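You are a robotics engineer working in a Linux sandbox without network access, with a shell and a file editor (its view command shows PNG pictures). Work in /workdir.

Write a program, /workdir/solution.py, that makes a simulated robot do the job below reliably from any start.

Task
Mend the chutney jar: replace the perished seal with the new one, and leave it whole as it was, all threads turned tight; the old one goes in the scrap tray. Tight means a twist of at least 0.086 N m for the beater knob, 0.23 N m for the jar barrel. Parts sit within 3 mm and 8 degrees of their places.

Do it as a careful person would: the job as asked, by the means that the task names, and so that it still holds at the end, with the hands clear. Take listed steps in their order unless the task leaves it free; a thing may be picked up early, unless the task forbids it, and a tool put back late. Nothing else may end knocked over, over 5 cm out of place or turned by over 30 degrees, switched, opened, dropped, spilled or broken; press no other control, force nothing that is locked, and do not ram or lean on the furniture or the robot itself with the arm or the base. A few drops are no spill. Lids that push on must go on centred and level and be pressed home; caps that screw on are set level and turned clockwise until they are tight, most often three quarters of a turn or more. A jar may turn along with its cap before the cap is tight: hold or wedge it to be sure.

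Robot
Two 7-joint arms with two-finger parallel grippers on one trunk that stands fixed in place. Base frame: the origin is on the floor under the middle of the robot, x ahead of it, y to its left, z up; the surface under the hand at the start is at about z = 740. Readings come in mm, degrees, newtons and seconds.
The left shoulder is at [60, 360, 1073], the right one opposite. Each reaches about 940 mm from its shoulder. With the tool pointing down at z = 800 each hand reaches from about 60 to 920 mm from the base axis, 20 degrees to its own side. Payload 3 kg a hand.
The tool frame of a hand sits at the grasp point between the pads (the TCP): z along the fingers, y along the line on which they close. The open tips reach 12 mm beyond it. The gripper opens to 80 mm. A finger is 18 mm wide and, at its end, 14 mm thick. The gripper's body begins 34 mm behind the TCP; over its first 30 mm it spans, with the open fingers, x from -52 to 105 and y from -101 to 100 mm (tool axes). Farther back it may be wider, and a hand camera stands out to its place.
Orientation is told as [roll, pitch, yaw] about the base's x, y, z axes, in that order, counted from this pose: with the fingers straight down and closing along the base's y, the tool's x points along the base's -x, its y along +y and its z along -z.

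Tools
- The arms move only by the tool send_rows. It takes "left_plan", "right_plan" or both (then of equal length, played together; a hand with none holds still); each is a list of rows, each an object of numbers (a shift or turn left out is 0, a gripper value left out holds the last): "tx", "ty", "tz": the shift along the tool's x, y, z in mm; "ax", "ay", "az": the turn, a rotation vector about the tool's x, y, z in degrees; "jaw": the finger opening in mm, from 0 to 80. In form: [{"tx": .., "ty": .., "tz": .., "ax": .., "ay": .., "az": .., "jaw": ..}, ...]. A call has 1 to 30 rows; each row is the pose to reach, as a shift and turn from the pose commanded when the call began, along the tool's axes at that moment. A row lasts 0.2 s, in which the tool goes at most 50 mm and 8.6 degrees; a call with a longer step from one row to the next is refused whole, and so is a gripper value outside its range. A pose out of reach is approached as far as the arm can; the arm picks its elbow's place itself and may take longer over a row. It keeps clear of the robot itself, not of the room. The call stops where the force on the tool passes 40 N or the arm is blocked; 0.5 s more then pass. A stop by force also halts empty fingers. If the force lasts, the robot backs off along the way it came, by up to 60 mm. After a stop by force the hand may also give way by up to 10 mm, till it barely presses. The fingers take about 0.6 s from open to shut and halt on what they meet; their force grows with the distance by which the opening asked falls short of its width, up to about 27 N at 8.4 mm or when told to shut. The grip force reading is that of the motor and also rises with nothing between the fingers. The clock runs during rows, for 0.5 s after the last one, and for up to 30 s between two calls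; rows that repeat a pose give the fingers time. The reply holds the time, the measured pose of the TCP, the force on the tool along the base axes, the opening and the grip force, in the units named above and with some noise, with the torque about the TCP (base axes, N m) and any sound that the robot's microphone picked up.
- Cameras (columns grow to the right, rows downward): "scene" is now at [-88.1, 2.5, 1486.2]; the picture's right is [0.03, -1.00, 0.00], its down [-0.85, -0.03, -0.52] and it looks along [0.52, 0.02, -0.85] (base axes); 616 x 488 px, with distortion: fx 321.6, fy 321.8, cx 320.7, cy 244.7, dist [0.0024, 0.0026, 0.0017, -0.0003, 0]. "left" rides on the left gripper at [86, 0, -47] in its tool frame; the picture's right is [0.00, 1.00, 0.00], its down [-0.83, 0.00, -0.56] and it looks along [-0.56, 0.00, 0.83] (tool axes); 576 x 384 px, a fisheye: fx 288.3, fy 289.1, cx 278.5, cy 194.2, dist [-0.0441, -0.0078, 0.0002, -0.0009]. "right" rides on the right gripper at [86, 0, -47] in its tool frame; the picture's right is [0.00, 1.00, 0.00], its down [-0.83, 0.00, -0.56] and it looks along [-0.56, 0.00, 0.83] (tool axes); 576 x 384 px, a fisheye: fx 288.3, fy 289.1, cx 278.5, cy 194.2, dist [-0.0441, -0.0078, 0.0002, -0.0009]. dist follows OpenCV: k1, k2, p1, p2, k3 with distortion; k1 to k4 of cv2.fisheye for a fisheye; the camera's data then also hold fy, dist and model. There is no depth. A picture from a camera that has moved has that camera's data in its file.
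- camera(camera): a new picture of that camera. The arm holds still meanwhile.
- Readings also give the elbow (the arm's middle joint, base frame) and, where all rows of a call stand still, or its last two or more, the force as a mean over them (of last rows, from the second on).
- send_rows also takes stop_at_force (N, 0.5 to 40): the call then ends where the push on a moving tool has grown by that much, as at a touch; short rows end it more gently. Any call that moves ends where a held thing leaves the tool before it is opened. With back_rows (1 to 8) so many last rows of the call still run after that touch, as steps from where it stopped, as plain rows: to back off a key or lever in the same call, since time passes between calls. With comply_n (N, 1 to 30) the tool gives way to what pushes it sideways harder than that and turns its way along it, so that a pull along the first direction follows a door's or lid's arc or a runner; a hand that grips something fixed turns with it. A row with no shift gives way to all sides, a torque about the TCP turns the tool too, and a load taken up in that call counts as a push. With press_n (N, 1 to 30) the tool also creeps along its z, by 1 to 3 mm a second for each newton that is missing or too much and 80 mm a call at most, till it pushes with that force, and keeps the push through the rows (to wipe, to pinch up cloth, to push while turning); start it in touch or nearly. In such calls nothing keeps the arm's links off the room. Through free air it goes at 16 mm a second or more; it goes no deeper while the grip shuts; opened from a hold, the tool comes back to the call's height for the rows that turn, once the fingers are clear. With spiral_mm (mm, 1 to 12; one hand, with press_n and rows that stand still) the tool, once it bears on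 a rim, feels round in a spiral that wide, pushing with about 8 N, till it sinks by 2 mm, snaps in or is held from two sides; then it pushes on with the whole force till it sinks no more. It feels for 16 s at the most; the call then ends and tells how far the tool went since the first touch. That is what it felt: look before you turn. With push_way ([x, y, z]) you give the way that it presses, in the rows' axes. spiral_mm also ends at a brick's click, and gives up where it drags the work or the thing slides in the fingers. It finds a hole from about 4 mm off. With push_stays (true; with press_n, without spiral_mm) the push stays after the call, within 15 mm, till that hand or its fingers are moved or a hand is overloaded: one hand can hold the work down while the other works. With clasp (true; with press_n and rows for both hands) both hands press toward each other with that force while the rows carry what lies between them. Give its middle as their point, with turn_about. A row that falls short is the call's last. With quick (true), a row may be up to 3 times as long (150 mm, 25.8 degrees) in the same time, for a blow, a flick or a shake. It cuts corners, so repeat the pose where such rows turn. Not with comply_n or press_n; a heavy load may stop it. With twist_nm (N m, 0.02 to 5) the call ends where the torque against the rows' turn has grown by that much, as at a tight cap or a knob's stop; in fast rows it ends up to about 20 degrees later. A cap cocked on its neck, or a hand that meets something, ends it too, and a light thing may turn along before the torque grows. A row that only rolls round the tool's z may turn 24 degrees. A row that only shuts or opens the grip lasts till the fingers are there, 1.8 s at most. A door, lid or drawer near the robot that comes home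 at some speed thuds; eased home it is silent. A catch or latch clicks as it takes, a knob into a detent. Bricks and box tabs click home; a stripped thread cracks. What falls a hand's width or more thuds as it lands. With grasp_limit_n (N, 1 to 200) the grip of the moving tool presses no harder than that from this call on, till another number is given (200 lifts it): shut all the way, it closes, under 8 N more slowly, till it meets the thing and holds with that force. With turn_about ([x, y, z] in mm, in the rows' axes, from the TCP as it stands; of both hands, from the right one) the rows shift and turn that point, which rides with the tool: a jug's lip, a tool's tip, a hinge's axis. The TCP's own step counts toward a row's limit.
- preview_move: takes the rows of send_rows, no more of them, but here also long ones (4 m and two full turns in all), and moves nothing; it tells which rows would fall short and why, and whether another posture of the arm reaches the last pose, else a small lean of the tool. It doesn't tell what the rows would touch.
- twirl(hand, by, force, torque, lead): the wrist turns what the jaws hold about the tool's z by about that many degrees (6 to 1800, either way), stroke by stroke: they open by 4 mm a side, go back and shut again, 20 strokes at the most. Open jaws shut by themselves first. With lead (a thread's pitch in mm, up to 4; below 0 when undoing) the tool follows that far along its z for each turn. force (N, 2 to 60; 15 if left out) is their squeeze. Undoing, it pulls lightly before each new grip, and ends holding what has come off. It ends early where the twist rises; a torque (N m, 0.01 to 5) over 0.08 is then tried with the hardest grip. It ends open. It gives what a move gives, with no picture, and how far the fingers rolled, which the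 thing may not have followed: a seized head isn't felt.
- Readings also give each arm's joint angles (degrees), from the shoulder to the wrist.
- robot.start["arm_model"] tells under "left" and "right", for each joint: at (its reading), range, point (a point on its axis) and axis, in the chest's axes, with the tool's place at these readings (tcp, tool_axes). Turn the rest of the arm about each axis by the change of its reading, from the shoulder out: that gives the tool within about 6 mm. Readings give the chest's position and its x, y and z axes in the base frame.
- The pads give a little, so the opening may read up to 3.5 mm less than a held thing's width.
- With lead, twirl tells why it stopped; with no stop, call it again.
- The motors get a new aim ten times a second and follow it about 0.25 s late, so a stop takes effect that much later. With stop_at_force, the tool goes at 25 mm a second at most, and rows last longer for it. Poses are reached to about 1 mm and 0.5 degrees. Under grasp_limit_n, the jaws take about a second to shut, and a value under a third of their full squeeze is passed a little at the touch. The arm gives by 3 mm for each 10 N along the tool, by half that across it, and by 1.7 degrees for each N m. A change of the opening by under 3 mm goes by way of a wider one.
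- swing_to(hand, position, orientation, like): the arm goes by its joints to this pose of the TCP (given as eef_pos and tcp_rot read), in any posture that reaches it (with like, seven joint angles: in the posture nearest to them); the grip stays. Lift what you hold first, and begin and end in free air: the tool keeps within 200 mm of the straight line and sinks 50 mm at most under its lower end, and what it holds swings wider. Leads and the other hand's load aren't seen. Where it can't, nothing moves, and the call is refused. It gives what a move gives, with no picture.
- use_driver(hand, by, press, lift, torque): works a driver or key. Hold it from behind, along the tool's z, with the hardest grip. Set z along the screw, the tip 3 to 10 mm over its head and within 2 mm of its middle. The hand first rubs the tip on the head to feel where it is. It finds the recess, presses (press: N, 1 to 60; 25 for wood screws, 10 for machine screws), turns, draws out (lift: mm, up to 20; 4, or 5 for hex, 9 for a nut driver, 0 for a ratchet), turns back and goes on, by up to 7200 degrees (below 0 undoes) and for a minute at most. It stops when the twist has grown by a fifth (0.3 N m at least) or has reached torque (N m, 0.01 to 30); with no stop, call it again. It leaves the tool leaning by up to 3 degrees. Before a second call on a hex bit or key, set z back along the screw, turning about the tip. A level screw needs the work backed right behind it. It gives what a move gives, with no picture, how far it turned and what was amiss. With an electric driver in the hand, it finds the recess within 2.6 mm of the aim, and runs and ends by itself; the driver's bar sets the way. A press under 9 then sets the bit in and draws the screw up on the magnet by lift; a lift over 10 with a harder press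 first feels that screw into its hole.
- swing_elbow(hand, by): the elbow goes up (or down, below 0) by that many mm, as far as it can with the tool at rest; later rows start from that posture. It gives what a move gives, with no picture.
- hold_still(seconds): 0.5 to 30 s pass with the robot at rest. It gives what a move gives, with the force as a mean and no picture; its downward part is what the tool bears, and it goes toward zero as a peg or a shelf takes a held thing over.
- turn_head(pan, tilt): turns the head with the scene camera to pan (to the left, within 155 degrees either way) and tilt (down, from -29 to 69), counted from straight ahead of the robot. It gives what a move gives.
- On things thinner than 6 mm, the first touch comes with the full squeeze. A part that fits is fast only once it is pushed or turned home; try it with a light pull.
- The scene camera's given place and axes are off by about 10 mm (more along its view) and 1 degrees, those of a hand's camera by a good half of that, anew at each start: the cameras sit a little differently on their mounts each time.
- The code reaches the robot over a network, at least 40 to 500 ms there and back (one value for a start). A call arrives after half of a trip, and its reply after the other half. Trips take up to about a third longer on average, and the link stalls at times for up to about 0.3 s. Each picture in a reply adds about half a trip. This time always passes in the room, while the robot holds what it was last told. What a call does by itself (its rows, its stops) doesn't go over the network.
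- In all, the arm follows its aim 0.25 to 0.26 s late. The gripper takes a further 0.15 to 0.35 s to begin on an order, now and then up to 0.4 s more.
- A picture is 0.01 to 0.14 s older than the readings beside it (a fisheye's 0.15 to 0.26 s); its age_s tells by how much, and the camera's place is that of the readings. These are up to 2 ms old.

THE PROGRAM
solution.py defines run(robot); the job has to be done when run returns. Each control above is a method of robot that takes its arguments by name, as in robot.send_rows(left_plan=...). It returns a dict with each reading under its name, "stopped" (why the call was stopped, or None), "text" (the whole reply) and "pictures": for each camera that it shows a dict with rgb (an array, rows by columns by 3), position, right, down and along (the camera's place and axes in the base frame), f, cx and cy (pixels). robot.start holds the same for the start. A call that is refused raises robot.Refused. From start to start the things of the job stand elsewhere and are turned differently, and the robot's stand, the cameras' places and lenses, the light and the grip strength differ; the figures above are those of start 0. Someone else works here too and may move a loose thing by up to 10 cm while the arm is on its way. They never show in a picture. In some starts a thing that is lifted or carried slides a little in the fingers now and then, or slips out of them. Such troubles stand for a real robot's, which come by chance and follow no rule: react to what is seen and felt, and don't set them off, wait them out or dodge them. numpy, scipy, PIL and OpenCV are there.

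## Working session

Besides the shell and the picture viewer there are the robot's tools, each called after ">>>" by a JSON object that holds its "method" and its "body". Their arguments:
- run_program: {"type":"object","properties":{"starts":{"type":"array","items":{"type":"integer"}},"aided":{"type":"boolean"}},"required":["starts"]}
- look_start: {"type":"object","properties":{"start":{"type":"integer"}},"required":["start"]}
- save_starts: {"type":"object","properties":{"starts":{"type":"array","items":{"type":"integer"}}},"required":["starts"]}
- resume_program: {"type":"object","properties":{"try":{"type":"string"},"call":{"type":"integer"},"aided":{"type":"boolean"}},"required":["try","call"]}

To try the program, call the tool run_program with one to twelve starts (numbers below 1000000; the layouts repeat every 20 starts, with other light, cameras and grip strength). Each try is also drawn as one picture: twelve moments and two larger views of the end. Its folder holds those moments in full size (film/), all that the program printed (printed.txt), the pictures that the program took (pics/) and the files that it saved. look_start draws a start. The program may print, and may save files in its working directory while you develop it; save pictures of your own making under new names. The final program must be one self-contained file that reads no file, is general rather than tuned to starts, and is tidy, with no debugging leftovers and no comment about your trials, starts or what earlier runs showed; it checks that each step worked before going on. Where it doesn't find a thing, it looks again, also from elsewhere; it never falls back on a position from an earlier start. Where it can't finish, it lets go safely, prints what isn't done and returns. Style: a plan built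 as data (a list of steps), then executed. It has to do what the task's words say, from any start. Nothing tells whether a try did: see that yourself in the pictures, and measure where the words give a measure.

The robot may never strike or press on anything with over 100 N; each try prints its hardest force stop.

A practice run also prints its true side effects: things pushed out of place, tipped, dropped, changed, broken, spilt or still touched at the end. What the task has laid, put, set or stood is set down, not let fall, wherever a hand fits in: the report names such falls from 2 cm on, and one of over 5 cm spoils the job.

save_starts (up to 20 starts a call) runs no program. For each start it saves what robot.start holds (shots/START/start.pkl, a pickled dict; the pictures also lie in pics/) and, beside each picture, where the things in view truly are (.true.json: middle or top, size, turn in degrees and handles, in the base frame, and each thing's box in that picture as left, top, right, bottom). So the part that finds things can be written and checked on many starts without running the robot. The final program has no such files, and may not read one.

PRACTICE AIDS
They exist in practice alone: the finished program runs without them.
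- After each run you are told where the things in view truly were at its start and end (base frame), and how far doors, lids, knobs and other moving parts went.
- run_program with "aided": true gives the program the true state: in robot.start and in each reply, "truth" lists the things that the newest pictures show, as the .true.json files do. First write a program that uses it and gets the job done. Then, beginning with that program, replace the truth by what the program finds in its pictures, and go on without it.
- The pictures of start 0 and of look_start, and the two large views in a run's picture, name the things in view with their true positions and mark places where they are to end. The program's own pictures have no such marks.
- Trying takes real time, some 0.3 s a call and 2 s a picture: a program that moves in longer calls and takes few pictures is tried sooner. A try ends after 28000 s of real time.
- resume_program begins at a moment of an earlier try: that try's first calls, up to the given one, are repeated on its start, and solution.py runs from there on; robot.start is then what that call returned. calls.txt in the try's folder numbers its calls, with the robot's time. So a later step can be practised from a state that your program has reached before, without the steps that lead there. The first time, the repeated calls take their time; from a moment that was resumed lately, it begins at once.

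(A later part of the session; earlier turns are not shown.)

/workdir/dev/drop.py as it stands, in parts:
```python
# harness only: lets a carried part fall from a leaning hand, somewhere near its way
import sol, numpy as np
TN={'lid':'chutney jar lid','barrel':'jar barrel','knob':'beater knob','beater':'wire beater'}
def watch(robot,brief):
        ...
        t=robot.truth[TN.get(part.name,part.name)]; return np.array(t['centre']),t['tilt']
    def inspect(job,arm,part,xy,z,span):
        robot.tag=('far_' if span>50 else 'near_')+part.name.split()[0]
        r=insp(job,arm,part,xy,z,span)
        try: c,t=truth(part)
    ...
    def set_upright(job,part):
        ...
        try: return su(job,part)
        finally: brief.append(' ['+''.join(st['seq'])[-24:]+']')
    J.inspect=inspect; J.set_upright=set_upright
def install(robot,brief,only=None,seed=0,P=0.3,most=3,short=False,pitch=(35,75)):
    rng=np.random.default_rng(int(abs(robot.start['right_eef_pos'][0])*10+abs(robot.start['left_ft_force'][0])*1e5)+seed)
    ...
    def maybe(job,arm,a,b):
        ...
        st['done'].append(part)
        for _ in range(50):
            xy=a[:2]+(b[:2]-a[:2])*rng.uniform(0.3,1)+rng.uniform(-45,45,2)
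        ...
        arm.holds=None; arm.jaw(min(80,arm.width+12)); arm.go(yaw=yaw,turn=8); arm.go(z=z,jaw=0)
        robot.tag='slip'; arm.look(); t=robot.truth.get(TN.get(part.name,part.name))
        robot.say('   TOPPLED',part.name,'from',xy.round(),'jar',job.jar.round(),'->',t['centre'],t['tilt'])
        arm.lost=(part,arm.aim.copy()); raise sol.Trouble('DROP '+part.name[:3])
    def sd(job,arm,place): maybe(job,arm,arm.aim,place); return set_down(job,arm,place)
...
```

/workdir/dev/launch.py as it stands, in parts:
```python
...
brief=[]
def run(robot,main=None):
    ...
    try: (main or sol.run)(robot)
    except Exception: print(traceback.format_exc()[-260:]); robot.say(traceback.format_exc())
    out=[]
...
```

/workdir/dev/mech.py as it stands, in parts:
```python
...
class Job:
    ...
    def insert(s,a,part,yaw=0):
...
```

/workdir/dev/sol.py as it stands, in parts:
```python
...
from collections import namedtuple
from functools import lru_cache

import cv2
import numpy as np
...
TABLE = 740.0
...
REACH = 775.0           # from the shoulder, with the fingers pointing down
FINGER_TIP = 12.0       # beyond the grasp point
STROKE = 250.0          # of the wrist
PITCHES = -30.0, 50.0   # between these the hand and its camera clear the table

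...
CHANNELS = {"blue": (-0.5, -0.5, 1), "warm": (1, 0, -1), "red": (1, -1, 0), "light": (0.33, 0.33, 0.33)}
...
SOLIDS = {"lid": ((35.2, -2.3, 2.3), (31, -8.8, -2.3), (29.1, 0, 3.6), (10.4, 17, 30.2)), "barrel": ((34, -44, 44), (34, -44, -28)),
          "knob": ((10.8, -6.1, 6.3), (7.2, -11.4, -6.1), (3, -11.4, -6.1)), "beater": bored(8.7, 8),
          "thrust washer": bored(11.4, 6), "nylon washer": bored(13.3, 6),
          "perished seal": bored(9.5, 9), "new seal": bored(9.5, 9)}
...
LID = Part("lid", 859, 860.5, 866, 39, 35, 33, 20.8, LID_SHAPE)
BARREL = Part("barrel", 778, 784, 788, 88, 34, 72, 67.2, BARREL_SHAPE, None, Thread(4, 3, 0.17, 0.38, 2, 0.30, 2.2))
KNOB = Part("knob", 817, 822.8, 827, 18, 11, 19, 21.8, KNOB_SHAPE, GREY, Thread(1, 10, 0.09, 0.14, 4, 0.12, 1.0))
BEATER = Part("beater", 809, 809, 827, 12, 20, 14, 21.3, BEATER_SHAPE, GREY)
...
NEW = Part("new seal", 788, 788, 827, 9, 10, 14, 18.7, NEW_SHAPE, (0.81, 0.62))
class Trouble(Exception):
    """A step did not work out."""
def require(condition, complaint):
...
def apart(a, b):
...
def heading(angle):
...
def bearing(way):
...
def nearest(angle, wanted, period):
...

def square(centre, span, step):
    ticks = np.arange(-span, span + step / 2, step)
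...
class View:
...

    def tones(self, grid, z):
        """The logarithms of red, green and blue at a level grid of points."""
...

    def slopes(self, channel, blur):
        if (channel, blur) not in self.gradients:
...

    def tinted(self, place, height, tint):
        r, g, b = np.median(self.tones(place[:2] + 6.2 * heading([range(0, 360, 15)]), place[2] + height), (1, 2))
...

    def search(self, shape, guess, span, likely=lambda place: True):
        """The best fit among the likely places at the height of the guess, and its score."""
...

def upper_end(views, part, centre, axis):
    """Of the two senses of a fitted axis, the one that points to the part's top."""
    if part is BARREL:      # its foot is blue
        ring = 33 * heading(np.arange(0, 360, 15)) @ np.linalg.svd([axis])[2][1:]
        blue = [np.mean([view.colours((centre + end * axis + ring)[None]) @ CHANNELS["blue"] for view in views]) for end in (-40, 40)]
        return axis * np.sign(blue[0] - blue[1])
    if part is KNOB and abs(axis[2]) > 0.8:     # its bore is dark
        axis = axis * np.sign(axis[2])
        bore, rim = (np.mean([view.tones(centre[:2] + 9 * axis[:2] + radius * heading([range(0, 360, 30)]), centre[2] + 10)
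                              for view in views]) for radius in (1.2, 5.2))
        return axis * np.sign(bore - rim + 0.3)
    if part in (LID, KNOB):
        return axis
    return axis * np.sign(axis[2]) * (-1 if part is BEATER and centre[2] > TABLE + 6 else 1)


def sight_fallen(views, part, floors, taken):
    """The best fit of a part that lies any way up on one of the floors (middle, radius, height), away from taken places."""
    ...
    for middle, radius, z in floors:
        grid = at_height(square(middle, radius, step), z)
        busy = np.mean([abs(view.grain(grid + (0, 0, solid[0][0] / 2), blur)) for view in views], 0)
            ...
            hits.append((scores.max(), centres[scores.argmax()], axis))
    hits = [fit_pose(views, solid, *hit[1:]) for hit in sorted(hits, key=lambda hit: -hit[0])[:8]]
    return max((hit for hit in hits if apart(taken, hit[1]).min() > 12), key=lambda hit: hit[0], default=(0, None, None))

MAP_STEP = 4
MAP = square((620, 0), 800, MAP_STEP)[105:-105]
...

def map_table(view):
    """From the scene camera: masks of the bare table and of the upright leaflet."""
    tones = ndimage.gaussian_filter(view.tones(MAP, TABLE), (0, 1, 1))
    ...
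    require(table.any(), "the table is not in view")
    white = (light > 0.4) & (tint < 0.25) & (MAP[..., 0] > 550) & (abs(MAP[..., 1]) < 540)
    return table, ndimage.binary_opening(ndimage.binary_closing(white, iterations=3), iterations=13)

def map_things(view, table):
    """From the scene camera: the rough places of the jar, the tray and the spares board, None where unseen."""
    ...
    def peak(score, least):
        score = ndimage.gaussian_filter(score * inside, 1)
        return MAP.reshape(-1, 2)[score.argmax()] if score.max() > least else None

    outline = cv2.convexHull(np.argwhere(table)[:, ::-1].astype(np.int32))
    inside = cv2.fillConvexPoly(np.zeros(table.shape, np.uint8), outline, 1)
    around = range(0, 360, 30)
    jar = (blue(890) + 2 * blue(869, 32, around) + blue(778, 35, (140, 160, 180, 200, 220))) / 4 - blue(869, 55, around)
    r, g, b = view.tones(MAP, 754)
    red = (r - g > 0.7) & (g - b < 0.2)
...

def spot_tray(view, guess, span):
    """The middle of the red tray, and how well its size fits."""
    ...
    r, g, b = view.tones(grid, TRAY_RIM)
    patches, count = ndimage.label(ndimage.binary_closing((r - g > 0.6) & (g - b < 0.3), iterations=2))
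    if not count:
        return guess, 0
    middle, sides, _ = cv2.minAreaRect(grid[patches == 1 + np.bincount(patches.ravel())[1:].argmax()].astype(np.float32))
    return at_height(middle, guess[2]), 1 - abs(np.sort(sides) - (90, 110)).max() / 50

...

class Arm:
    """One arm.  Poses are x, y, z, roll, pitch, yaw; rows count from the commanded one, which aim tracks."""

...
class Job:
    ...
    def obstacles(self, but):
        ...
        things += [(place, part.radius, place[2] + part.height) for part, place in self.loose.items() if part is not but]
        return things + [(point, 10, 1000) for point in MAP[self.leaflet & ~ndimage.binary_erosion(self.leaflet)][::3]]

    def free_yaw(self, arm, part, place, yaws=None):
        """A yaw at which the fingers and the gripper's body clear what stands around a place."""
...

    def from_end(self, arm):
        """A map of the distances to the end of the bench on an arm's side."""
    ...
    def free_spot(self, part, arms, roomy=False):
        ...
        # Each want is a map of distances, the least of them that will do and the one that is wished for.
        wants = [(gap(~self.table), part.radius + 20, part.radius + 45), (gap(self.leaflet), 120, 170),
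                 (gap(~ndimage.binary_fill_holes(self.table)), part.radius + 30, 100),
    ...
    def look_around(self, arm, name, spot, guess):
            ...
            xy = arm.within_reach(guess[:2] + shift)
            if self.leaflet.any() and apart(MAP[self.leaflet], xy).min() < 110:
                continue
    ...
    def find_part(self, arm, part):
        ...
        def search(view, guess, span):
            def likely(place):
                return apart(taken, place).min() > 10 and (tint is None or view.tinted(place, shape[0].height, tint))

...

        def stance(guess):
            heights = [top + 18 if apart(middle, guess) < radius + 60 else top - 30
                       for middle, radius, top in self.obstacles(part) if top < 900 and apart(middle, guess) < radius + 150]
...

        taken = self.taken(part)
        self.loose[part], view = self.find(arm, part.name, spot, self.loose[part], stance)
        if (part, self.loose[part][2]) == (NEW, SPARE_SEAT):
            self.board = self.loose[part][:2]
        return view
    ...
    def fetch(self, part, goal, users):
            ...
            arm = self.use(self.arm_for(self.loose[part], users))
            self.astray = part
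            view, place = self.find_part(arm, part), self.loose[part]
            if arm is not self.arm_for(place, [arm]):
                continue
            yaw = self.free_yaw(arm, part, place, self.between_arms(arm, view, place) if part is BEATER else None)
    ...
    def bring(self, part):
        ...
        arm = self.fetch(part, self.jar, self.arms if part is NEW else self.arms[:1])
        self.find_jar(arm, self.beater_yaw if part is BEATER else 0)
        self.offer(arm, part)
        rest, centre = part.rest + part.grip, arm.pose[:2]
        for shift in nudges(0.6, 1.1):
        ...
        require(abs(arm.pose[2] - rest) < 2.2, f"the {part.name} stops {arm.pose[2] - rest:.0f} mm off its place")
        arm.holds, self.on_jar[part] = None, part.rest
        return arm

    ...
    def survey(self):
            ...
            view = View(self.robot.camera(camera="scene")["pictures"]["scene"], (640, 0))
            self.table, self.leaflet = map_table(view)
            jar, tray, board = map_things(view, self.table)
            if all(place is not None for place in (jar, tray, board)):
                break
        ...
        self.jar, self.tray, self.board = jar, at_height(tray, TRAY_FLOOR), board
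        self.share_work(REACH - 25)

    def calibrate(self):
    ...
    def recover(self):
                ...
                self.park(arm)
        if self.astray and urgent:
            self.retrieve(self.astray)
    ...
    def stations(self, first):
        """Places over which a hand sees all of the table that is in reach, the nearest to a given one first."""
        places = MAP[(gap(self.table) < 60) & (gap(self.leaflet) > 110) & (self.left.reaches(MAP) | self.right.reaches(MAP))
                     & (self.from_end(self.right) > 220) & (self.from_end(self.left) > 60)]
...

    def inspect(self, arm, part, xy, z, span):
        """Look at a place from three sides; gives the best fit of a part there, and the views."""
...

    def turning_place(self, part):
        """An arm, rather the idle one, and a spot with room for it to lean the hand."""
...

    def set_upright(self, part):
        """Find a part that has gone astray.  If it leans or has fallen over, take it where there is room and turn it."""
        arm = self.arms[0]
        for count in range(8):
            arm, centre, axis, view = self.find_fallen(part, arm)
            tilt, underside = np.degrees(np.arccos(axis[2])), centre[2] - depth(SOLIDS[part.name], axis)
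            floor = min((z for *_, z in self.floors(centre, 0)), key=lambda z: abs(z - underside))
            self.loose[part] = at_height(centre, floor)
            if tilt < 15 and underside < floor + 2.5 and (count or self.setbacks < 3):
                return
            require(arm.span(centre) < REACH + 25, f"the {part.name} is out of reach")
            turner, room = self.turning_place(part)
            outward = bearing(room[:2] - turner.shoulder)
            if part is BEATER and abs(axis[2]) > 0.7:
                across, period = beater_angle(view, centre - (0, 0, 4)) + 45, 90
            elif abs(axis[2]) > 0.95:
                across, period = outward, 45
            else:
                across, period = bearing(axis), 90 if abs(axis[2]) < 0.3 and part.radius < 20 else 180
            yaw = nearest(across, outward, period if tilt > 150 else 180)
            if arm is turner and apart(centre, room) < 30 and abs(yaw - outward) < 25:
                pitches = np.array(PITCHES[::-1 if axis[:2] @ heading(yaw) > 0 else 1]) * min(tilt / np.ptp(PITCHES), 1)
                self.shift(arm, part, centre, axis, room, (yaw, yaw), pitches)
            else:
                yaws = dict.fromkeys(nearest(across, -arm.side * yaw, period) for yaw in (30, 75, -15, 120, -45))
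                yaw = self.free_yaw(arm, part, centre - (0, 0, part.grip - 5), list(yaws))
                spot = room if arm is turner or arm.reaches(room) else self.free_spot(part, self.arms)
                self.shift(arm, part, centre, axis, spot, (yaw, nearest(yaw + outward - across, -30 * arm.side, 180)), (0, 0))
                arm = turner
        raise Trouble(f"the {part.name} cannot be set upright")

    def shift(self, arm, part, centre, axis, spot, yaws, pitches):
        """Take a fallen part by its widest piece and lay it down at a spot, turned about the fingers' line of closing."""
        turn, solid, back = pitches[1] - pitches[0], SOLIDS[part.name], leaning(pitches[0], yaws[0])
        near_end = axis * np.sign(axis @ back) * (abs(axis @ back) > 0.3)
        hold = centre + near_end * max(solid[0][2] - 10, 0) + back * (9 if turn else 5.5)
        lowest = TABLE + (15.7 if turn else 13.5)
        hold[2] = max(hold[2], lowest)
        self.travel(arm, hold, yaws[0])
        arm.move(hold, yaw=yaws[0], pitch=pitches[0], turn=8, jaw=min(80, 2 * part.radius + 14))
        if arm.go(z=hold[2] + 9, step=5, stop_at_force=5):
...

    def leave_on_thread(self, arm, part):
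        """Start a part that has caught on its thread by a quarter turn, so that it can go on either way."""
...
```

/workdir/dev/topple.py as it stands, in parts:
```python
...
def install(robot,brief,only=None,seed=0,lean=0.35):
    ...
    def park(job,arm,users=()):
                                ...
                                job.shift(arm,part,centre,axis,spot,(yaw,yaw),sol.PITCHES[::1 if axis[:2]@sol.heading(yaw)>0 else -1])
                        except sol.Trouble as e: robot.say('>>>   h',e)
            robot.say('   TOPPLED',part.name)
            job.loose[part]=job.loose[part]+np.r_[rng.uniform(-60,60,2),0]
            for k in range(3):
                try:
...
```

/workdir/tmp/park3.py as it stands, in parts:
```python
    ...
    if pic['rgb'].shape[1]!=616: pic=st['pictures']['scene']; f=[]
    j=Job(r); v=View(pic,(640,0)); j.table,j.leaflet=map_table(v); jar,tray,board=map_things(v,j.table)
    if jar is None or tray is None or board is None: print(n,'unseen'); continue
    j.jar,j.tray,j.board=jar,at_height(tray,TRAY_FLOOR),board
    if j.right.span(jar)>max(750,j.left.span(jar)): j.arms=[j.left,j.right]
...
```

View /workdir/tmp/park.png

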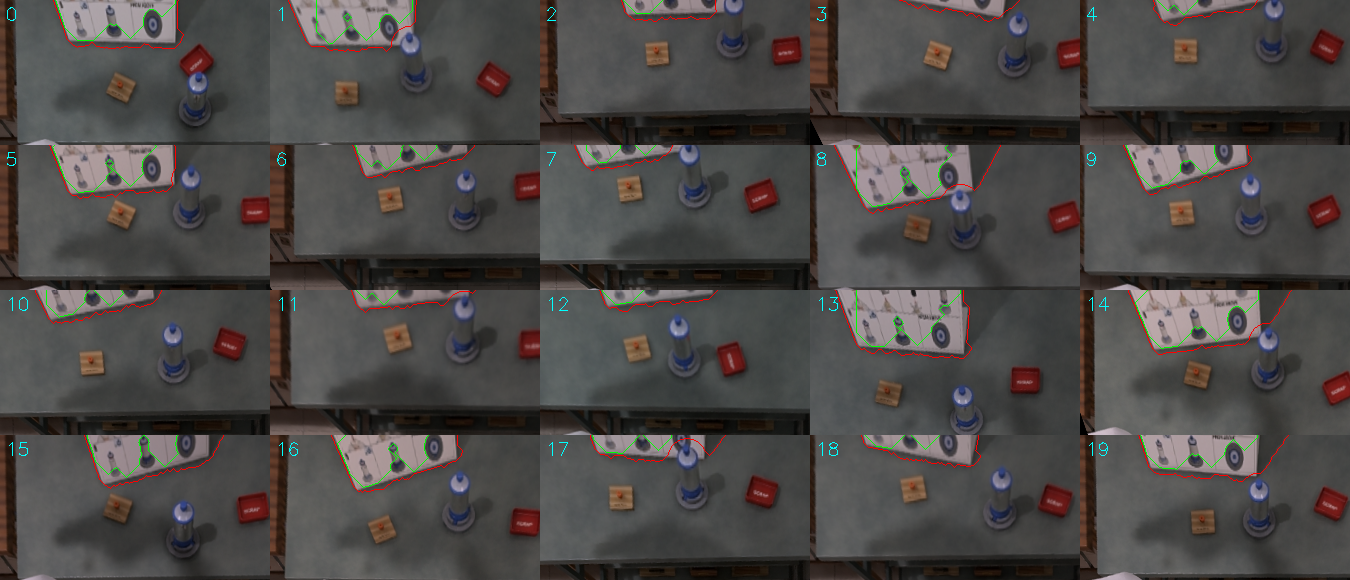

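```bash
cd /workdir && cp dev/sol.py dev/sol_v6b.py && python3 - <<'E'
s=open('dev/sol.py').read()
def sub(a,b):
    global s
    assert s.count(a)==1,(s.count(a),a)
    s=s.replace(a,b)
def between(a,b,new):
    global s
    i=s.index(a); k=s.index(b,i); s=s[:i]+new+s[k:]

# leaflet
sub('"""From the scene camera: masks of the bare table and of the upright leaflet."""','"""From the scene camera: masks of the bare table and of all its top."""')
between('    white = (light > 0.4)','def map_things','''    outline = cv2.convexHull(np.argwhere(table)[:, ::-1].astype(np.int32))
    return table, cv2.fillConvexPoly(np.zeros(table.shape, np.uint8), outline, 1) > 0


''')
sub('def map_things(view, table):','def map_things(view, top):')
sub('score * inside, 1)','score * top, 1)')
sub('''    outline = cv2.convexHull(np.argwhere(table)[:, ::-1].astype(np.int32))
    inside = cv2.fillConvexPoly(np.zeros(table.shape, np.uint8), outline, 1)
''','')
sub('def spot_tray(view','''def map_leaflet(view, covered, jar, tray, board):
    """From the scene camera: a mask of the large thing that stands on the table besides those of the job."""
    for place, radius in ((jar, 85), (jar + 0.2 * (jar - view.eye[:2]), 75), (tray, 90), (board, 80)):
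        covered = covered & (apart(MAP, place) > radius)
    return largest(ndimage.binary_opening(covered, iterations=5))


def spot_tray(view''')
sub('''def map_table(view):''','''def largest(mask):
    patches, count = ndimage.label(mask)
    return patches == 1 + np.bincount(patches.ravel())[1:].argmax() if count else mask


def map_table(view):''')
sub('''    patches, count = ndimage.label(ndimage.binary_closing((r - g > 0.6) & (g - b < 0.3), iterations=2))
    if not count:
        return guess, 0
    middle, sides, _ = cv2.minAreaRect(grid[patches == 1 + np.bincount(patches.ravel())[1:].argmax()].astype(np.float32))
''','''    red = largest(ndimage.binary_closing((r - g > 0.6) & (g - b < 0.3), iterations=2))
    if not red.any():
        return guess, 0
    middle, sides, _ = cv2.minAreaRect(grid[red].astype(np.float32))
''')
sub('''            self.table, self.leaflet = map_table(view)
            jar, tray, board = map_things(view, self.table)
''','''            self.table, top = map_table(view)
            jar, tray, board = map_things(view, top)
''')
sub('''        self.share_work(REACH - 25)
''','''        self.leaflet = map_leaflet(view, top & ~self.table, jar, tray, board)
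        self.share_work(REACH - 25)
''')
sub('''        return things + [(point, 10, 1000) for point in MAP[self.leaflet & ~ndimage.binary_erosion(self.leaflet)][::3]]
''','''        leaflet = ndimage.binary_erosion(self.leaflet, iterations=7)    # it leans back from its foot
        return things + [(point, 0, 1000) for point in MAP[leaflet & ~ndimage.binary_erosion(leaflet)][::3]]
''')
sub('(gap(self.leaflet), 120, 170)','(gap(self.leaflet), 100, 140)')
sub('apart(MAP[self.leaflet], xy).min() < 110:','apart(MAP[self.leaflet], xy).min() < 50:')
sub('(gap(self.leaflet) > 110)','(gap(self.leaflet) > 50)')

# tint and choice of fits
sub('''def square(centre''','''def circle(radius, axis):
    return radius * heading(np.arange(0, 360, 15)) @ np.linalg.svd([axis])[2][1:]


def square(centre''')
between('    def tones(self','    def slopes(','''    def tones(self, points, z=None):
        """The logarithms of red, green and blue at a grid of points, or at its places on a level."""
        return np.moveaxis(np.log((self.colours(points if z is None else at_height(points, z)) + 0.06) / 1.06), -1, 0)

''')
between('    def tinted(self','    def search(','''    def off_tint(self, centre, axis, tint):
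        """By how much the colour around a bore differs from a tint, if there is one."""
        r, g, b = np.median(self.tones(centre + circle(6.2, axis)[None]), (1, 2))
        return apart((r - g, g - b), tint) if tint else 0

''')
sub('(tint is None or view.tinted(place, shape[0].height, tint))','view.off_tint(place + shape[0].height * UP, UP, tint) < 0.35')
sub('PITCHES = -30.0','UP = np.array([0.0, 0.0, 1.0])\nPITCHES = -30.0')
between('def upper_end(','def sight_fallen(','''def upper_end(views, part, centre, axis):
    """Of the two senses of a fitted axis, the one that points to the part's top."""
    def tones(middle, radius):
        return np.mean([view.tones(middle + circle(radius, axis)[None]) for view in views], (0, 2, 3))

    rising = axis * np.copysign(1, axis[2])
    if part is BARREL:                          # its foot is blue
        return axis * np.copysign(1, (tones(centre - 40 * axis, 33) - tones(centre + 40 * axis, 33)) @ CHANNELS["blue"])
    if part is KNOB and rising[2] > 0.8:        # its bore is dark
        return rising * np.copysign(1, (tones(centre + 10 * rising, 1.2) - tones(centre + 10 * rising, 5.2)).mean() + 0.3)
    if part is BEATER and centre[2] > TABLE + 6:    # upside down it stands on its arms
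        return -rising
    return axis if part in (LID, KNOB) else rising


''')
between('''    hits = [fit_pose(views, solid, *hit[1:])''','MAP_STEP = 4','''    hits = sorted(hits, key=lambda hit: -hit[0])[:8 if floors[0][1] > 50 else None]
    hits = [hit for hit in (fit_pose(views, solid, *hit[1:]) for hit in hits) if apart(taken, hit[1]).min() > 12
            and np.median([view.off_tint(*hit[1:], part.tint) for view in views]) < 0.5]
    # Of fits that are about as good, one that lies flat or on its side is likelier than one that leans.
    return max(hits, key=lambda hit: hit[0] - 0.25 * abs(hit[2][2]) * np.hypot(*hit[2][:2]), default=(0, None, None))


''')

# yaws
between('    def free_yaw(self','    def from_end(','''    def rooms(self, part, place, yaws):
        """For each yaw, by how much the gripper's body and the fingers clear what stands around a place."""
        def room(yaw):
            body = fingers = 15
            for middle, radius, top in obstacles:
                x, y = heading([yaw, yaw + 90]) @ (middle[:2] - place[:2])
                if top > z + 28:
                    body = min(body, np.hypot(max(abs(x + 26.5) - 78.5, 0), max(abs(y) - 101, 0)) - radius)
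                elif top > z - FINGER_TIP and apart(middle, place) > radius:
                    fingers = min(fingers, np.hypot(max(abs(x) - 9, 0), max(abs(y) - opening(part) / 2 - 18, 0)) - radius)
            return body, fingers

        z, obstacles = place[2] + part.grip, self.obstacles(part)
        return {yaw: room(yaw) for yaw in yaws}

    def free_yaw(self, arm, part, place, yaws=None):
        """One of the yaws with the most room; after setbacks, another."""
        rooms = self.rooms(part, place, yaws or -arm.side * np.array([0, 30, -25, 60, 90, -60, 120, -90, 150, 180]))
        best = [yaw for yaw in rooms if min(rooms[yaw]) > max(map(min, rooms.values())) - 4]
        return best[self.setbacks // 2 * 3 % len(best)]

    def hover(self, part, place):
        """A low height over a part from which to look, at any yaw."""
        heights = [top + 18 if apart(middle, place) < radius + 60 else top - 30
                   for middle, radius, top in self.obstacles(part) if top < 900 and apart(middle, place) < radius + 150]
        return max(heights + [place[2] + part.height + 55])

''')
between('''        def stance(guess):
            heights''','        if (part, self.loose[part][2])','''        taken = self.taken(part)
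        self.loose[part], view = self.find(arm, part.name, spot, self.loose[part],
                                           lambda guess: (self.hover(part, guess), self.free_yaw(arm, part, guess)))
''')
sub('''        self.find_jar(arm, self.beater_yaw if part is BEATER else 0)
        self.offer(arm, part)
''','''        self.astray = part
        self.find_jar(arm, self.beater_yaw if part is BEATER else 0)
        self.offer(arm, part)
''')
sub('''        arm.holds, self.on_jar[part] = None, part.rest
''','''        arm.holds, self.astray, self.on_jar[part] = None, None, part.rest
''')
sub('''        if self.astray and urgent:''','''        if self.astray in self.loose and urgent:''')
between('    def inspect(self','    def turning_place(','''    def inspect(self, arm, part, xy, span):
        """Look at a place from three sides; gives the best fit of a part there, and the views."""
        stand, views = at_height(arm.within_reach(next(self.stations(xy))), TABLE), []
        if apart(arm.aim, stand) > 2:
            arm.move(z=max(arm.aim[2], self.level(arm)), jaw=80)
            arm.move(yaw=0)
            arm.go(stand, min(arm.aim[2], 940))
        for yaw in (-50, 40, 130):
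            if arm.go(z=max(self.hover(part, stand), 890 if span > 50 else 0), yaw=-arm.side * yaw, hold=3, jaw=80):
                views.append(arm.look())
        return *(sight_fallen(views, part, self.floors(xy, span), self.taken(part)) if views else (0, None, None)), views

    def find_fallen(self, part, arm):
        """Search ever farther from where a part was; gives an arm that reaches it, its middle, its axis and a view."""
        for centre in self.stations(self.loose[part]):
            for span, least in ((130, 0.18), (12, 0.26)):
                arm = self.use(self.arm_for(centre, [arm]))
                score, centre, axis, views = self.inspect(arm, part, centre, span)
                if score < least:
                    break
            else:
                return arm, centre, upper_end(views, part, centre, axis), views[-1]
        raise Trouble(f"the {part.name} is nowhere to be seen")

''')
between('    def set_upright(self','    def leave_on_thread(','''    def set_upright(self, part):
        """Find a part that has gone astray.  If it leans or has fallen over, take it where there is room and turn it."""
        arm = self.arms[0]
        for count in range(8):
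            arm, centre, axis, view = self.find_fallen(part, arm)
            tilt, underside = np.degrees(np.arccos(axis[2])), centre[2] - depth(SOLIDS[part.name], axis)
            floor = min((z for *_, z in self.floors(centre, 0)), key=lambda z: abs(z - underside))
            self.loose[part] = at_height(centre, floor)
            flat = tilt < 15 and underside < floor + 2.5
            if flat and (count or self.setbacks < 2):
                return
            require(arm.span(centre) < REACH + 25, f"the {part.name} is out of reach")
            if part is BEATER and abs(axis[2]) > 0.7:
                across, period = beater_angle(view, centre - (0, 0, 4)) + 45, 90
            elif abs(axis[2]) > 0.95:
                across, period = None, 15
            else:
                across, period = bearing(axis), 90 if abs(axis[2]) < 0.3 and part.radius < 20 else 180

            turner, room = (arm, self.free_spot(part, [arm])) if flat else self.turning_place(part)
            outward = bearing(room[:2] - turner.shoulder)
            across = outward if across is None else across
            yaw = nearest(across, outward, period if tilt > 150 else 180)
            if not flat and arm is turner and apart(centre, room) < 30 and abs(yaw - outward) < 25:
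                first, last = np.array(PITCHES[::-1 if axis[:2] @ heading(yaw) > 0 else 1]) * min(tilt / np.ptp(PITCHES), 1)
                self.pinch(arm, part, centre, axis, [(yaw, 0)], first)
                self.lay(arm, part, centre, axis, room, yaw, last)
            else:
                yaws = dict.fromkeys(nearest(across, -arm.side * yaw, period) for yaw in sorted(range(-60, 151, 15), key=abs))
                rooms = self.rooms(part, centre - (0, 0, part.grip - 5), yaws)
                yaws = sorted((yaw for yaw in rooms if rooms[yaw][0] > -5), key=lambda yaw: -min(rooms[yaw]))
                spot = room if arm is turner or arm.reaches(room) else self.free_spot(part, self.arms)
                self.pinch(arm, part, centre, axis, [(yaw, 0) for yaw in yaws[:1]] + list(product(yaws, (4, -4))), 0)
                self.lay(arm, part, centre, axis, spot, nearest(arm.aim[5] + outward - across, -30 * arm.side, 180), 0)
                arm = turner
        raise Trouble(f"the {part.name} cannot be set upright")

    def pinch(self, arm, part, centre, axis, tries, pitch):
        """Close on the widest piece of a fallen part, trying yaws and shifts aside until the fingers get down around it."""
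        solid = SOLIDS[part.name]
        for yaw, aside in tries:
            back = leaning(pitch, yaw)
            near_end = axis * np.sign(axis @ back) * (abs(axis @ back) > 0.3) * max(solid[0][2] - 10, 0)
            hold = centre + near_end + back * (9 if pitch else 5.5) + aside * leaning(90, yaw)
            hold[2] = max(hold[2], lowest_grip(pitch))
            if apart(arm.aim, hold) > 12:
                self.travel(arm, hold, yaw)
            arm.move(hold, self.level(arm) if pitch else self.hover(part, at_height(centre, TABLE)), yaw, pitch,
                     turn=8 if pitch else 24, jaw=min(80, 2 * part.radius + (14 if pitch else 6)))
            if arm.go(z=hold[2] + 9, step=5, stop_at_force=4):
                arm.settle(hold, hold[2] + 9, pitch)
                if not arm.go(z=hold[2], step=1.5, stop_at_force=3):
                    arm.move(z=arm.aim[2] + 1.5)
                if arm.pose[2] < hold[2] + 8 and 3 < arm.jaw(0) < 2 * part.radius + 0.5:
                    return
                arm.jaw(min(80, 2 * part.radius + 6))
            arm.move(z=self.hover(part, at_height(centre, TABLE)), step=15)
        raise Trouble(f"the fingers do not get around the {part.name}")

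    def lay(self, arm, part, centre, axis, spot, yaw, pitch):
        """Carry a pinched part to a spot, turn the hand to a yaw and a pitch, and lay the part down."""
        turn, hold = pitch - arm.aim[4], arm.aim[:3] - centre
        tipped = Rotation.from_rotvec(turn * leaning(90, arm.aim[5] + 90), degrees=True)
        rest = max(TABLE + depth(SOLIDS[part.name], tipped.apply(axis)) + tipped.apply(hold)[2], lowest_grip(pitch))
        sweep = np.linalg.norm(hold) + np.hypot(part.radius, part.height / 2)
        if arm.go(z=(TABLE + 15 if pitch else self.level(arm) - FINGER_TIP - 8) + sweep, step=5, stop_at_force=8):
            arm.go(spot, yaw=yaw, pitch=pitch, step=20, turn=8)
        if arm.width > 2 and arm.go(z=rest + 8, step=5, stop_at_force=5):
            arm.touch(max(rest - 4, lowest_grip(pitch)))
        self.loose[part] = at_height(arm.pose, TABLE)
        arm.jaw(min(80, 2 * part.radius + 20))
        arm.move(z=self.level(arm) + 10, step=15)
        arm.move(yaw=arm.aim[5], turn=8)

''')
sub('''class Arm:
''','''def lowest_grip(pitch):
    return TABLE + (15.7 if pitch else 13.5)


class Arm:
''')
sub('from functools import lru_cache\n','from functools import lru_cache\nfrom itertools import product\n')
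open('dev/sol.py','w').write(s)

d=open('dev/drop.py').read()
d=d.replace('def inspect(job,arm,part,xy,z,span):','def inspect(job,arm,part,xy,span):').replace('insp(job,arm,part,xy,z,span)','insp(job,arm,part,xy,span)')
open('dev/drop.py','w').write(d)
p=open('tmp/park3.py').read()
p=p.replace("j.table,j.leaflet=map_table(v); jar,tray,board=map_things(v,j.table)","j.table,top=map_table(v); jar,tray,board=map_things(v,top)").replace("    j.jar,j.tray,j.board=","    j.leaflet=map_leaflet(v,top&~j.table,jar,tray,board)\n    j.jar,j.tray,j.board=")
p=p.replace("out=OUT","out=OUT+[o for o in out if 'room' in o]+['new yaw',str(j.free_yaw(j.left,NEW,at_height(board,756)))]")
open('tmp/park3.py','w').write(p)
E
python3 tmp/park3.py | sed 's/\[,/[/g' & cd /workdir; cat > tmp/t9.py <<'E'
from trip import *
cnt={}
for grp in triples(['037','035','034'],'near'):
    part,c,tilt,xy,views,_=load(grp)
    if sol.apart(xy,c)>20 or c[2]<700: continue
    key=(part.name,round(tilt/20),grp[0].split('/')[-2]); cnt[key]=cnt.get(key,0)+1
    if cnt[key]>(4 if part is sol.KNOB else 1): continue
    s,p,a=sol.sight_fallen(views,part,[(xy,12,740)],[(0,0)])
    if a is None: print(part.name[:3],tilt,'none',end=' | '); continue
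    a=sol.upper_end(views,part,p,a)
    print(part.name[:3],tilt,round(np.degrees(np.arccos(a[2]))),round(s,2),end=' | ')
E
python3 tmp/t9.py > tmp/o0.txt 2>&1; wait; cat tmp/o0.txt
```

```text
0 r lid:l[548,472]/r[580,-256] bar:l[548,472]/r[664,-312] nyl:l[548,472]/- new yaw 0
1 r lid:l[476,,8]/- bar:l[596,596]/- nyl:l[596,596]/- new yaw 0
2 r lid:l[560,152]/r[556,-8] bar:l[572,352]/r[576,-360] nyl:l[540,192]/- new yaw 0
3 r lid:l[544,120]/r[560,-412] bar:l[576,372]/r[560,-412] nyl:l[588,332]/- new yaw 0
4 r lid:l[628,144]/r[576,-332] bar:l[584,452]/r[576,-332] nyl:l[564,204]/- new yaw 0
5 r lid:l[580,496]/r[492,68] bar:l[580,496]/- nyl:l[572,492]/- new yaw 0
6 r lid:l[560,136]/r[576,-224] bar:l[588,404]/r[596,-404] nyl:l[604,404]/- new yaw 0
7 l lid:r[552,-108]/l[564,20] bar:r[572,-248]/l[584,492] nyl:r[548,-164]/l[592,652] new yaw 0
8 r lid:l[456,-48]/r[524,-104] bar:l[560,588]/- nyl:l[544,572]/- new yaw 0
9 r lid:l[548,492]/- bar:l[548,492]/r[520,-148] nyl:l[548,492]/- new yaw 0
10 r lid:l[540,200]/r[536,-152] bar:l[536,528]/- nyl:l[544,492]/- new yaw 0
11 r lid:l[556,156]/r[572,-224] bar:l[584,300]/r[564,-424] nyl:l[572,288]/- new yaw 0
12 l lid:r[576,-236]/l[560,440] bar:r[660,-260]/l[572,496] nyl:r[576,-236]/- new yaw 0
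13 r lid:l[560,20]/- bar:l[504,596]/- nyl:l[504,596]/- new yaw 0
14 r lid:l[400,-28]/r[424,72] bar:l[644,524]/r[668,-380] nyl:l[628,520]/- new yaw 0
15 r lid:l[644,440]/- bar:l[664,440]/- nyl:l[644,440]/- new yaw 0
16 r lid:l[416,-68]/r[448,80] bar:l[616,468]/r[412,-4] nyl:l[600,464]/r[396,148] new yaw 0
17 l lid:r[528,-108]/l[544,-8] bar:r[552,-260]/l[528,544] nyl:r[500,-92]/l[488,-72] new yaw 0
18 r lid:l[564,140]/- bar:l[580,468]/- nyl:l[584,424]/- new yaw 0
19 r lid:l[652,500]/- bar:l[652,500]/- nyl:l[648,496]/- new yaw 0
kno 180 179 0.74 | lid 180 none | lid 132 132 0.47 | lid 0 0 1.11 | bar 90 89 0.64 | bar 0 1 0.63 | lid 132 132 0.59 | lid 0 1 1.22 | bar 90 90 0.5 | bar 180 180 0.65 | bar 0 1 0.64 | kno 86 91 0.66 | kno 0 3 0.58 | bea 0 4 0.57 | nyl 90 90 0.38 | nyl 0 0 0.8 | per 90 90 0.59 | per 180 0 0.73 | kno 86 87 0.45 | kno 86 85 0.6 | kno 86 89 0.72 | kno 86 86 0.58 | kno 0 3 0.74 | kno 108 107 0.49 | kno 108 106 0.59 | kno 90 90 0.48 | kno 86 84 0.6 | kno 86 82 0.61 | bea 180 177 0.63 | bea 0 3 0.59 | nyl 0 2 0.82 | kno 180 175 0.28 | kno 180 12 0.12 | kno 180 179 0.22 | kno 180 174 0.22 | bea 0 4 0.55 | thr 90 87 0.5 | thr 0 1 0.82 | nyl 0 3 0.8 | per 139 38 0.61 | per 151 29 0.68 | per 180 2 0.7 | per 0 2 0.67 | 
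```

```bash
cd /workdir && python3 - <<'E'
s=open('dev/sol.py').read()
a='grid = at_height(square(middle, radius, step), z)'
assert a in s
s=s.replace(a,'grid = at_height(square(middle, radius + solid[0][0], step), z)')
open('dev/sol.py','w').write(s)
d=open('dev/drop.py').read()
i=d.index('        for _ in range(50):'); k=d.index("        robot.tag='slip'")
d=d[:i]+'''        edge=sol.MAP[~sol.ndimage.binary_fill_holes(sol.gap(job.table)<40)|job.leaflet]
        near=[(job.jar,50,95),(job.jar,50,95),(job.tray,30,75),(job.jar,100,200)]+[(job.loose[sol.LID],25,55)]*(sol.LID in job.loose)
        for _ in range(80):
            m,r0,r1=near[rng.integers(len(near))]; xy=m[:2]+rng.uniform(r0,r1)*sol.heading(rng.uniform(0,360))
            if 380<arm.span(xy)<700 and sol.apart(edge,xy).min()>170 and sol.apart(job.loose.get(sol.BARREL,(0,0)),xy)>(0 if part is sol.BARREL else 110): break
        else: return
        yaw=sol.bearing(xy-arm.shoulder)+rng.uniform(-15,15)
        job.travel(arm,xy,yaw); z=arm.aim[2]
        arm.go(z=z+8); arm.go(yaw=yaw,pitch=rng.uniform(*pitch),turn=8)
        arm.holds=None; arm.jaw(min(80,arm.width+12)); arm.go(yaw=yaw,turn=8); arm.go(z=z,jaw=0)
'''+d[k:]
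d=d.replace("        arm.lost=(part","        if t['centre'][2]<700: brief.append(' floor'); raise SystemError('floor')\n        arm.lost=(part")
d=d.replace("pitch=(35,75)","pitch=(10,42)")
d=d.replace("        finally: brief","        except sol.Trouble as e:\n            if 'nowhere' in str(e): raise SystemError(str(e))\n            raise\n        finally: brief")
d=d.replace("        robot.tag=('far_'","        if time.time()-T0>1500: raise SystemError('time')\n        robot.tag=('far_'").replace("import sol, numpy as np","import sol, time, numpy as np\nT0=time.time()")
open('dev/drop.py','w').write(d)
l=open('dev/launch.py').read()
l=l.replace("    except Exception: print(","    except SystemError as e: brief.append('ABORT '+str(e))\n    except Exception: print(")
open('dev/launch.py','w').write(l)
g=open('dev/log.py').read()
E
cat > dev/opts.py <<'E'
import drop
drop.install(robot,brief,only=('knob','beater','thrust washer','nylon washer','perished seal','new seal'),P=0.8,most=4,short=9)
E
cat > lt <<'E'
#!/bin/bash
grep -E "STOP|REACH|>>>  |INSPECT|TOPPLED|leant|REFUSED|Error" /workdir/runs/$1_start$2/log.txt | grep -v "stop_: 2.5" | sed 's/ t [0-9.]* p / /; s/ Tz -\?0.0[0-9]*//; s/the force on the tool passed.*), *//; s/the [a-z]* hand did not get through: stopped in//; s/ j \[[^]]*\]//; s/ e \[[^]]*\]//; s/ F \[[^]]*\]//; s/  */ /g; s/INSPECT//' | cut -c1-${3:-130}
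E
python3 - <<'E'
import sys; sys.path.insert(0,'/workdir/dev'); sys.path.insert(0,'/workdir/tmp')
from trip import *
import drop
grp=next(triples(['035'],'near','lid')); part,c,tilt,xy,views,_=load(grp); print(tilt,sol.sight_fallen(views,part,[(xy,12,740)],[(0,0)]))
E
```

```text
180 (np.float64(0.735202940799021), array([594.9, -35.9, 769.1]), array([ 0., -0., -1.]))
```

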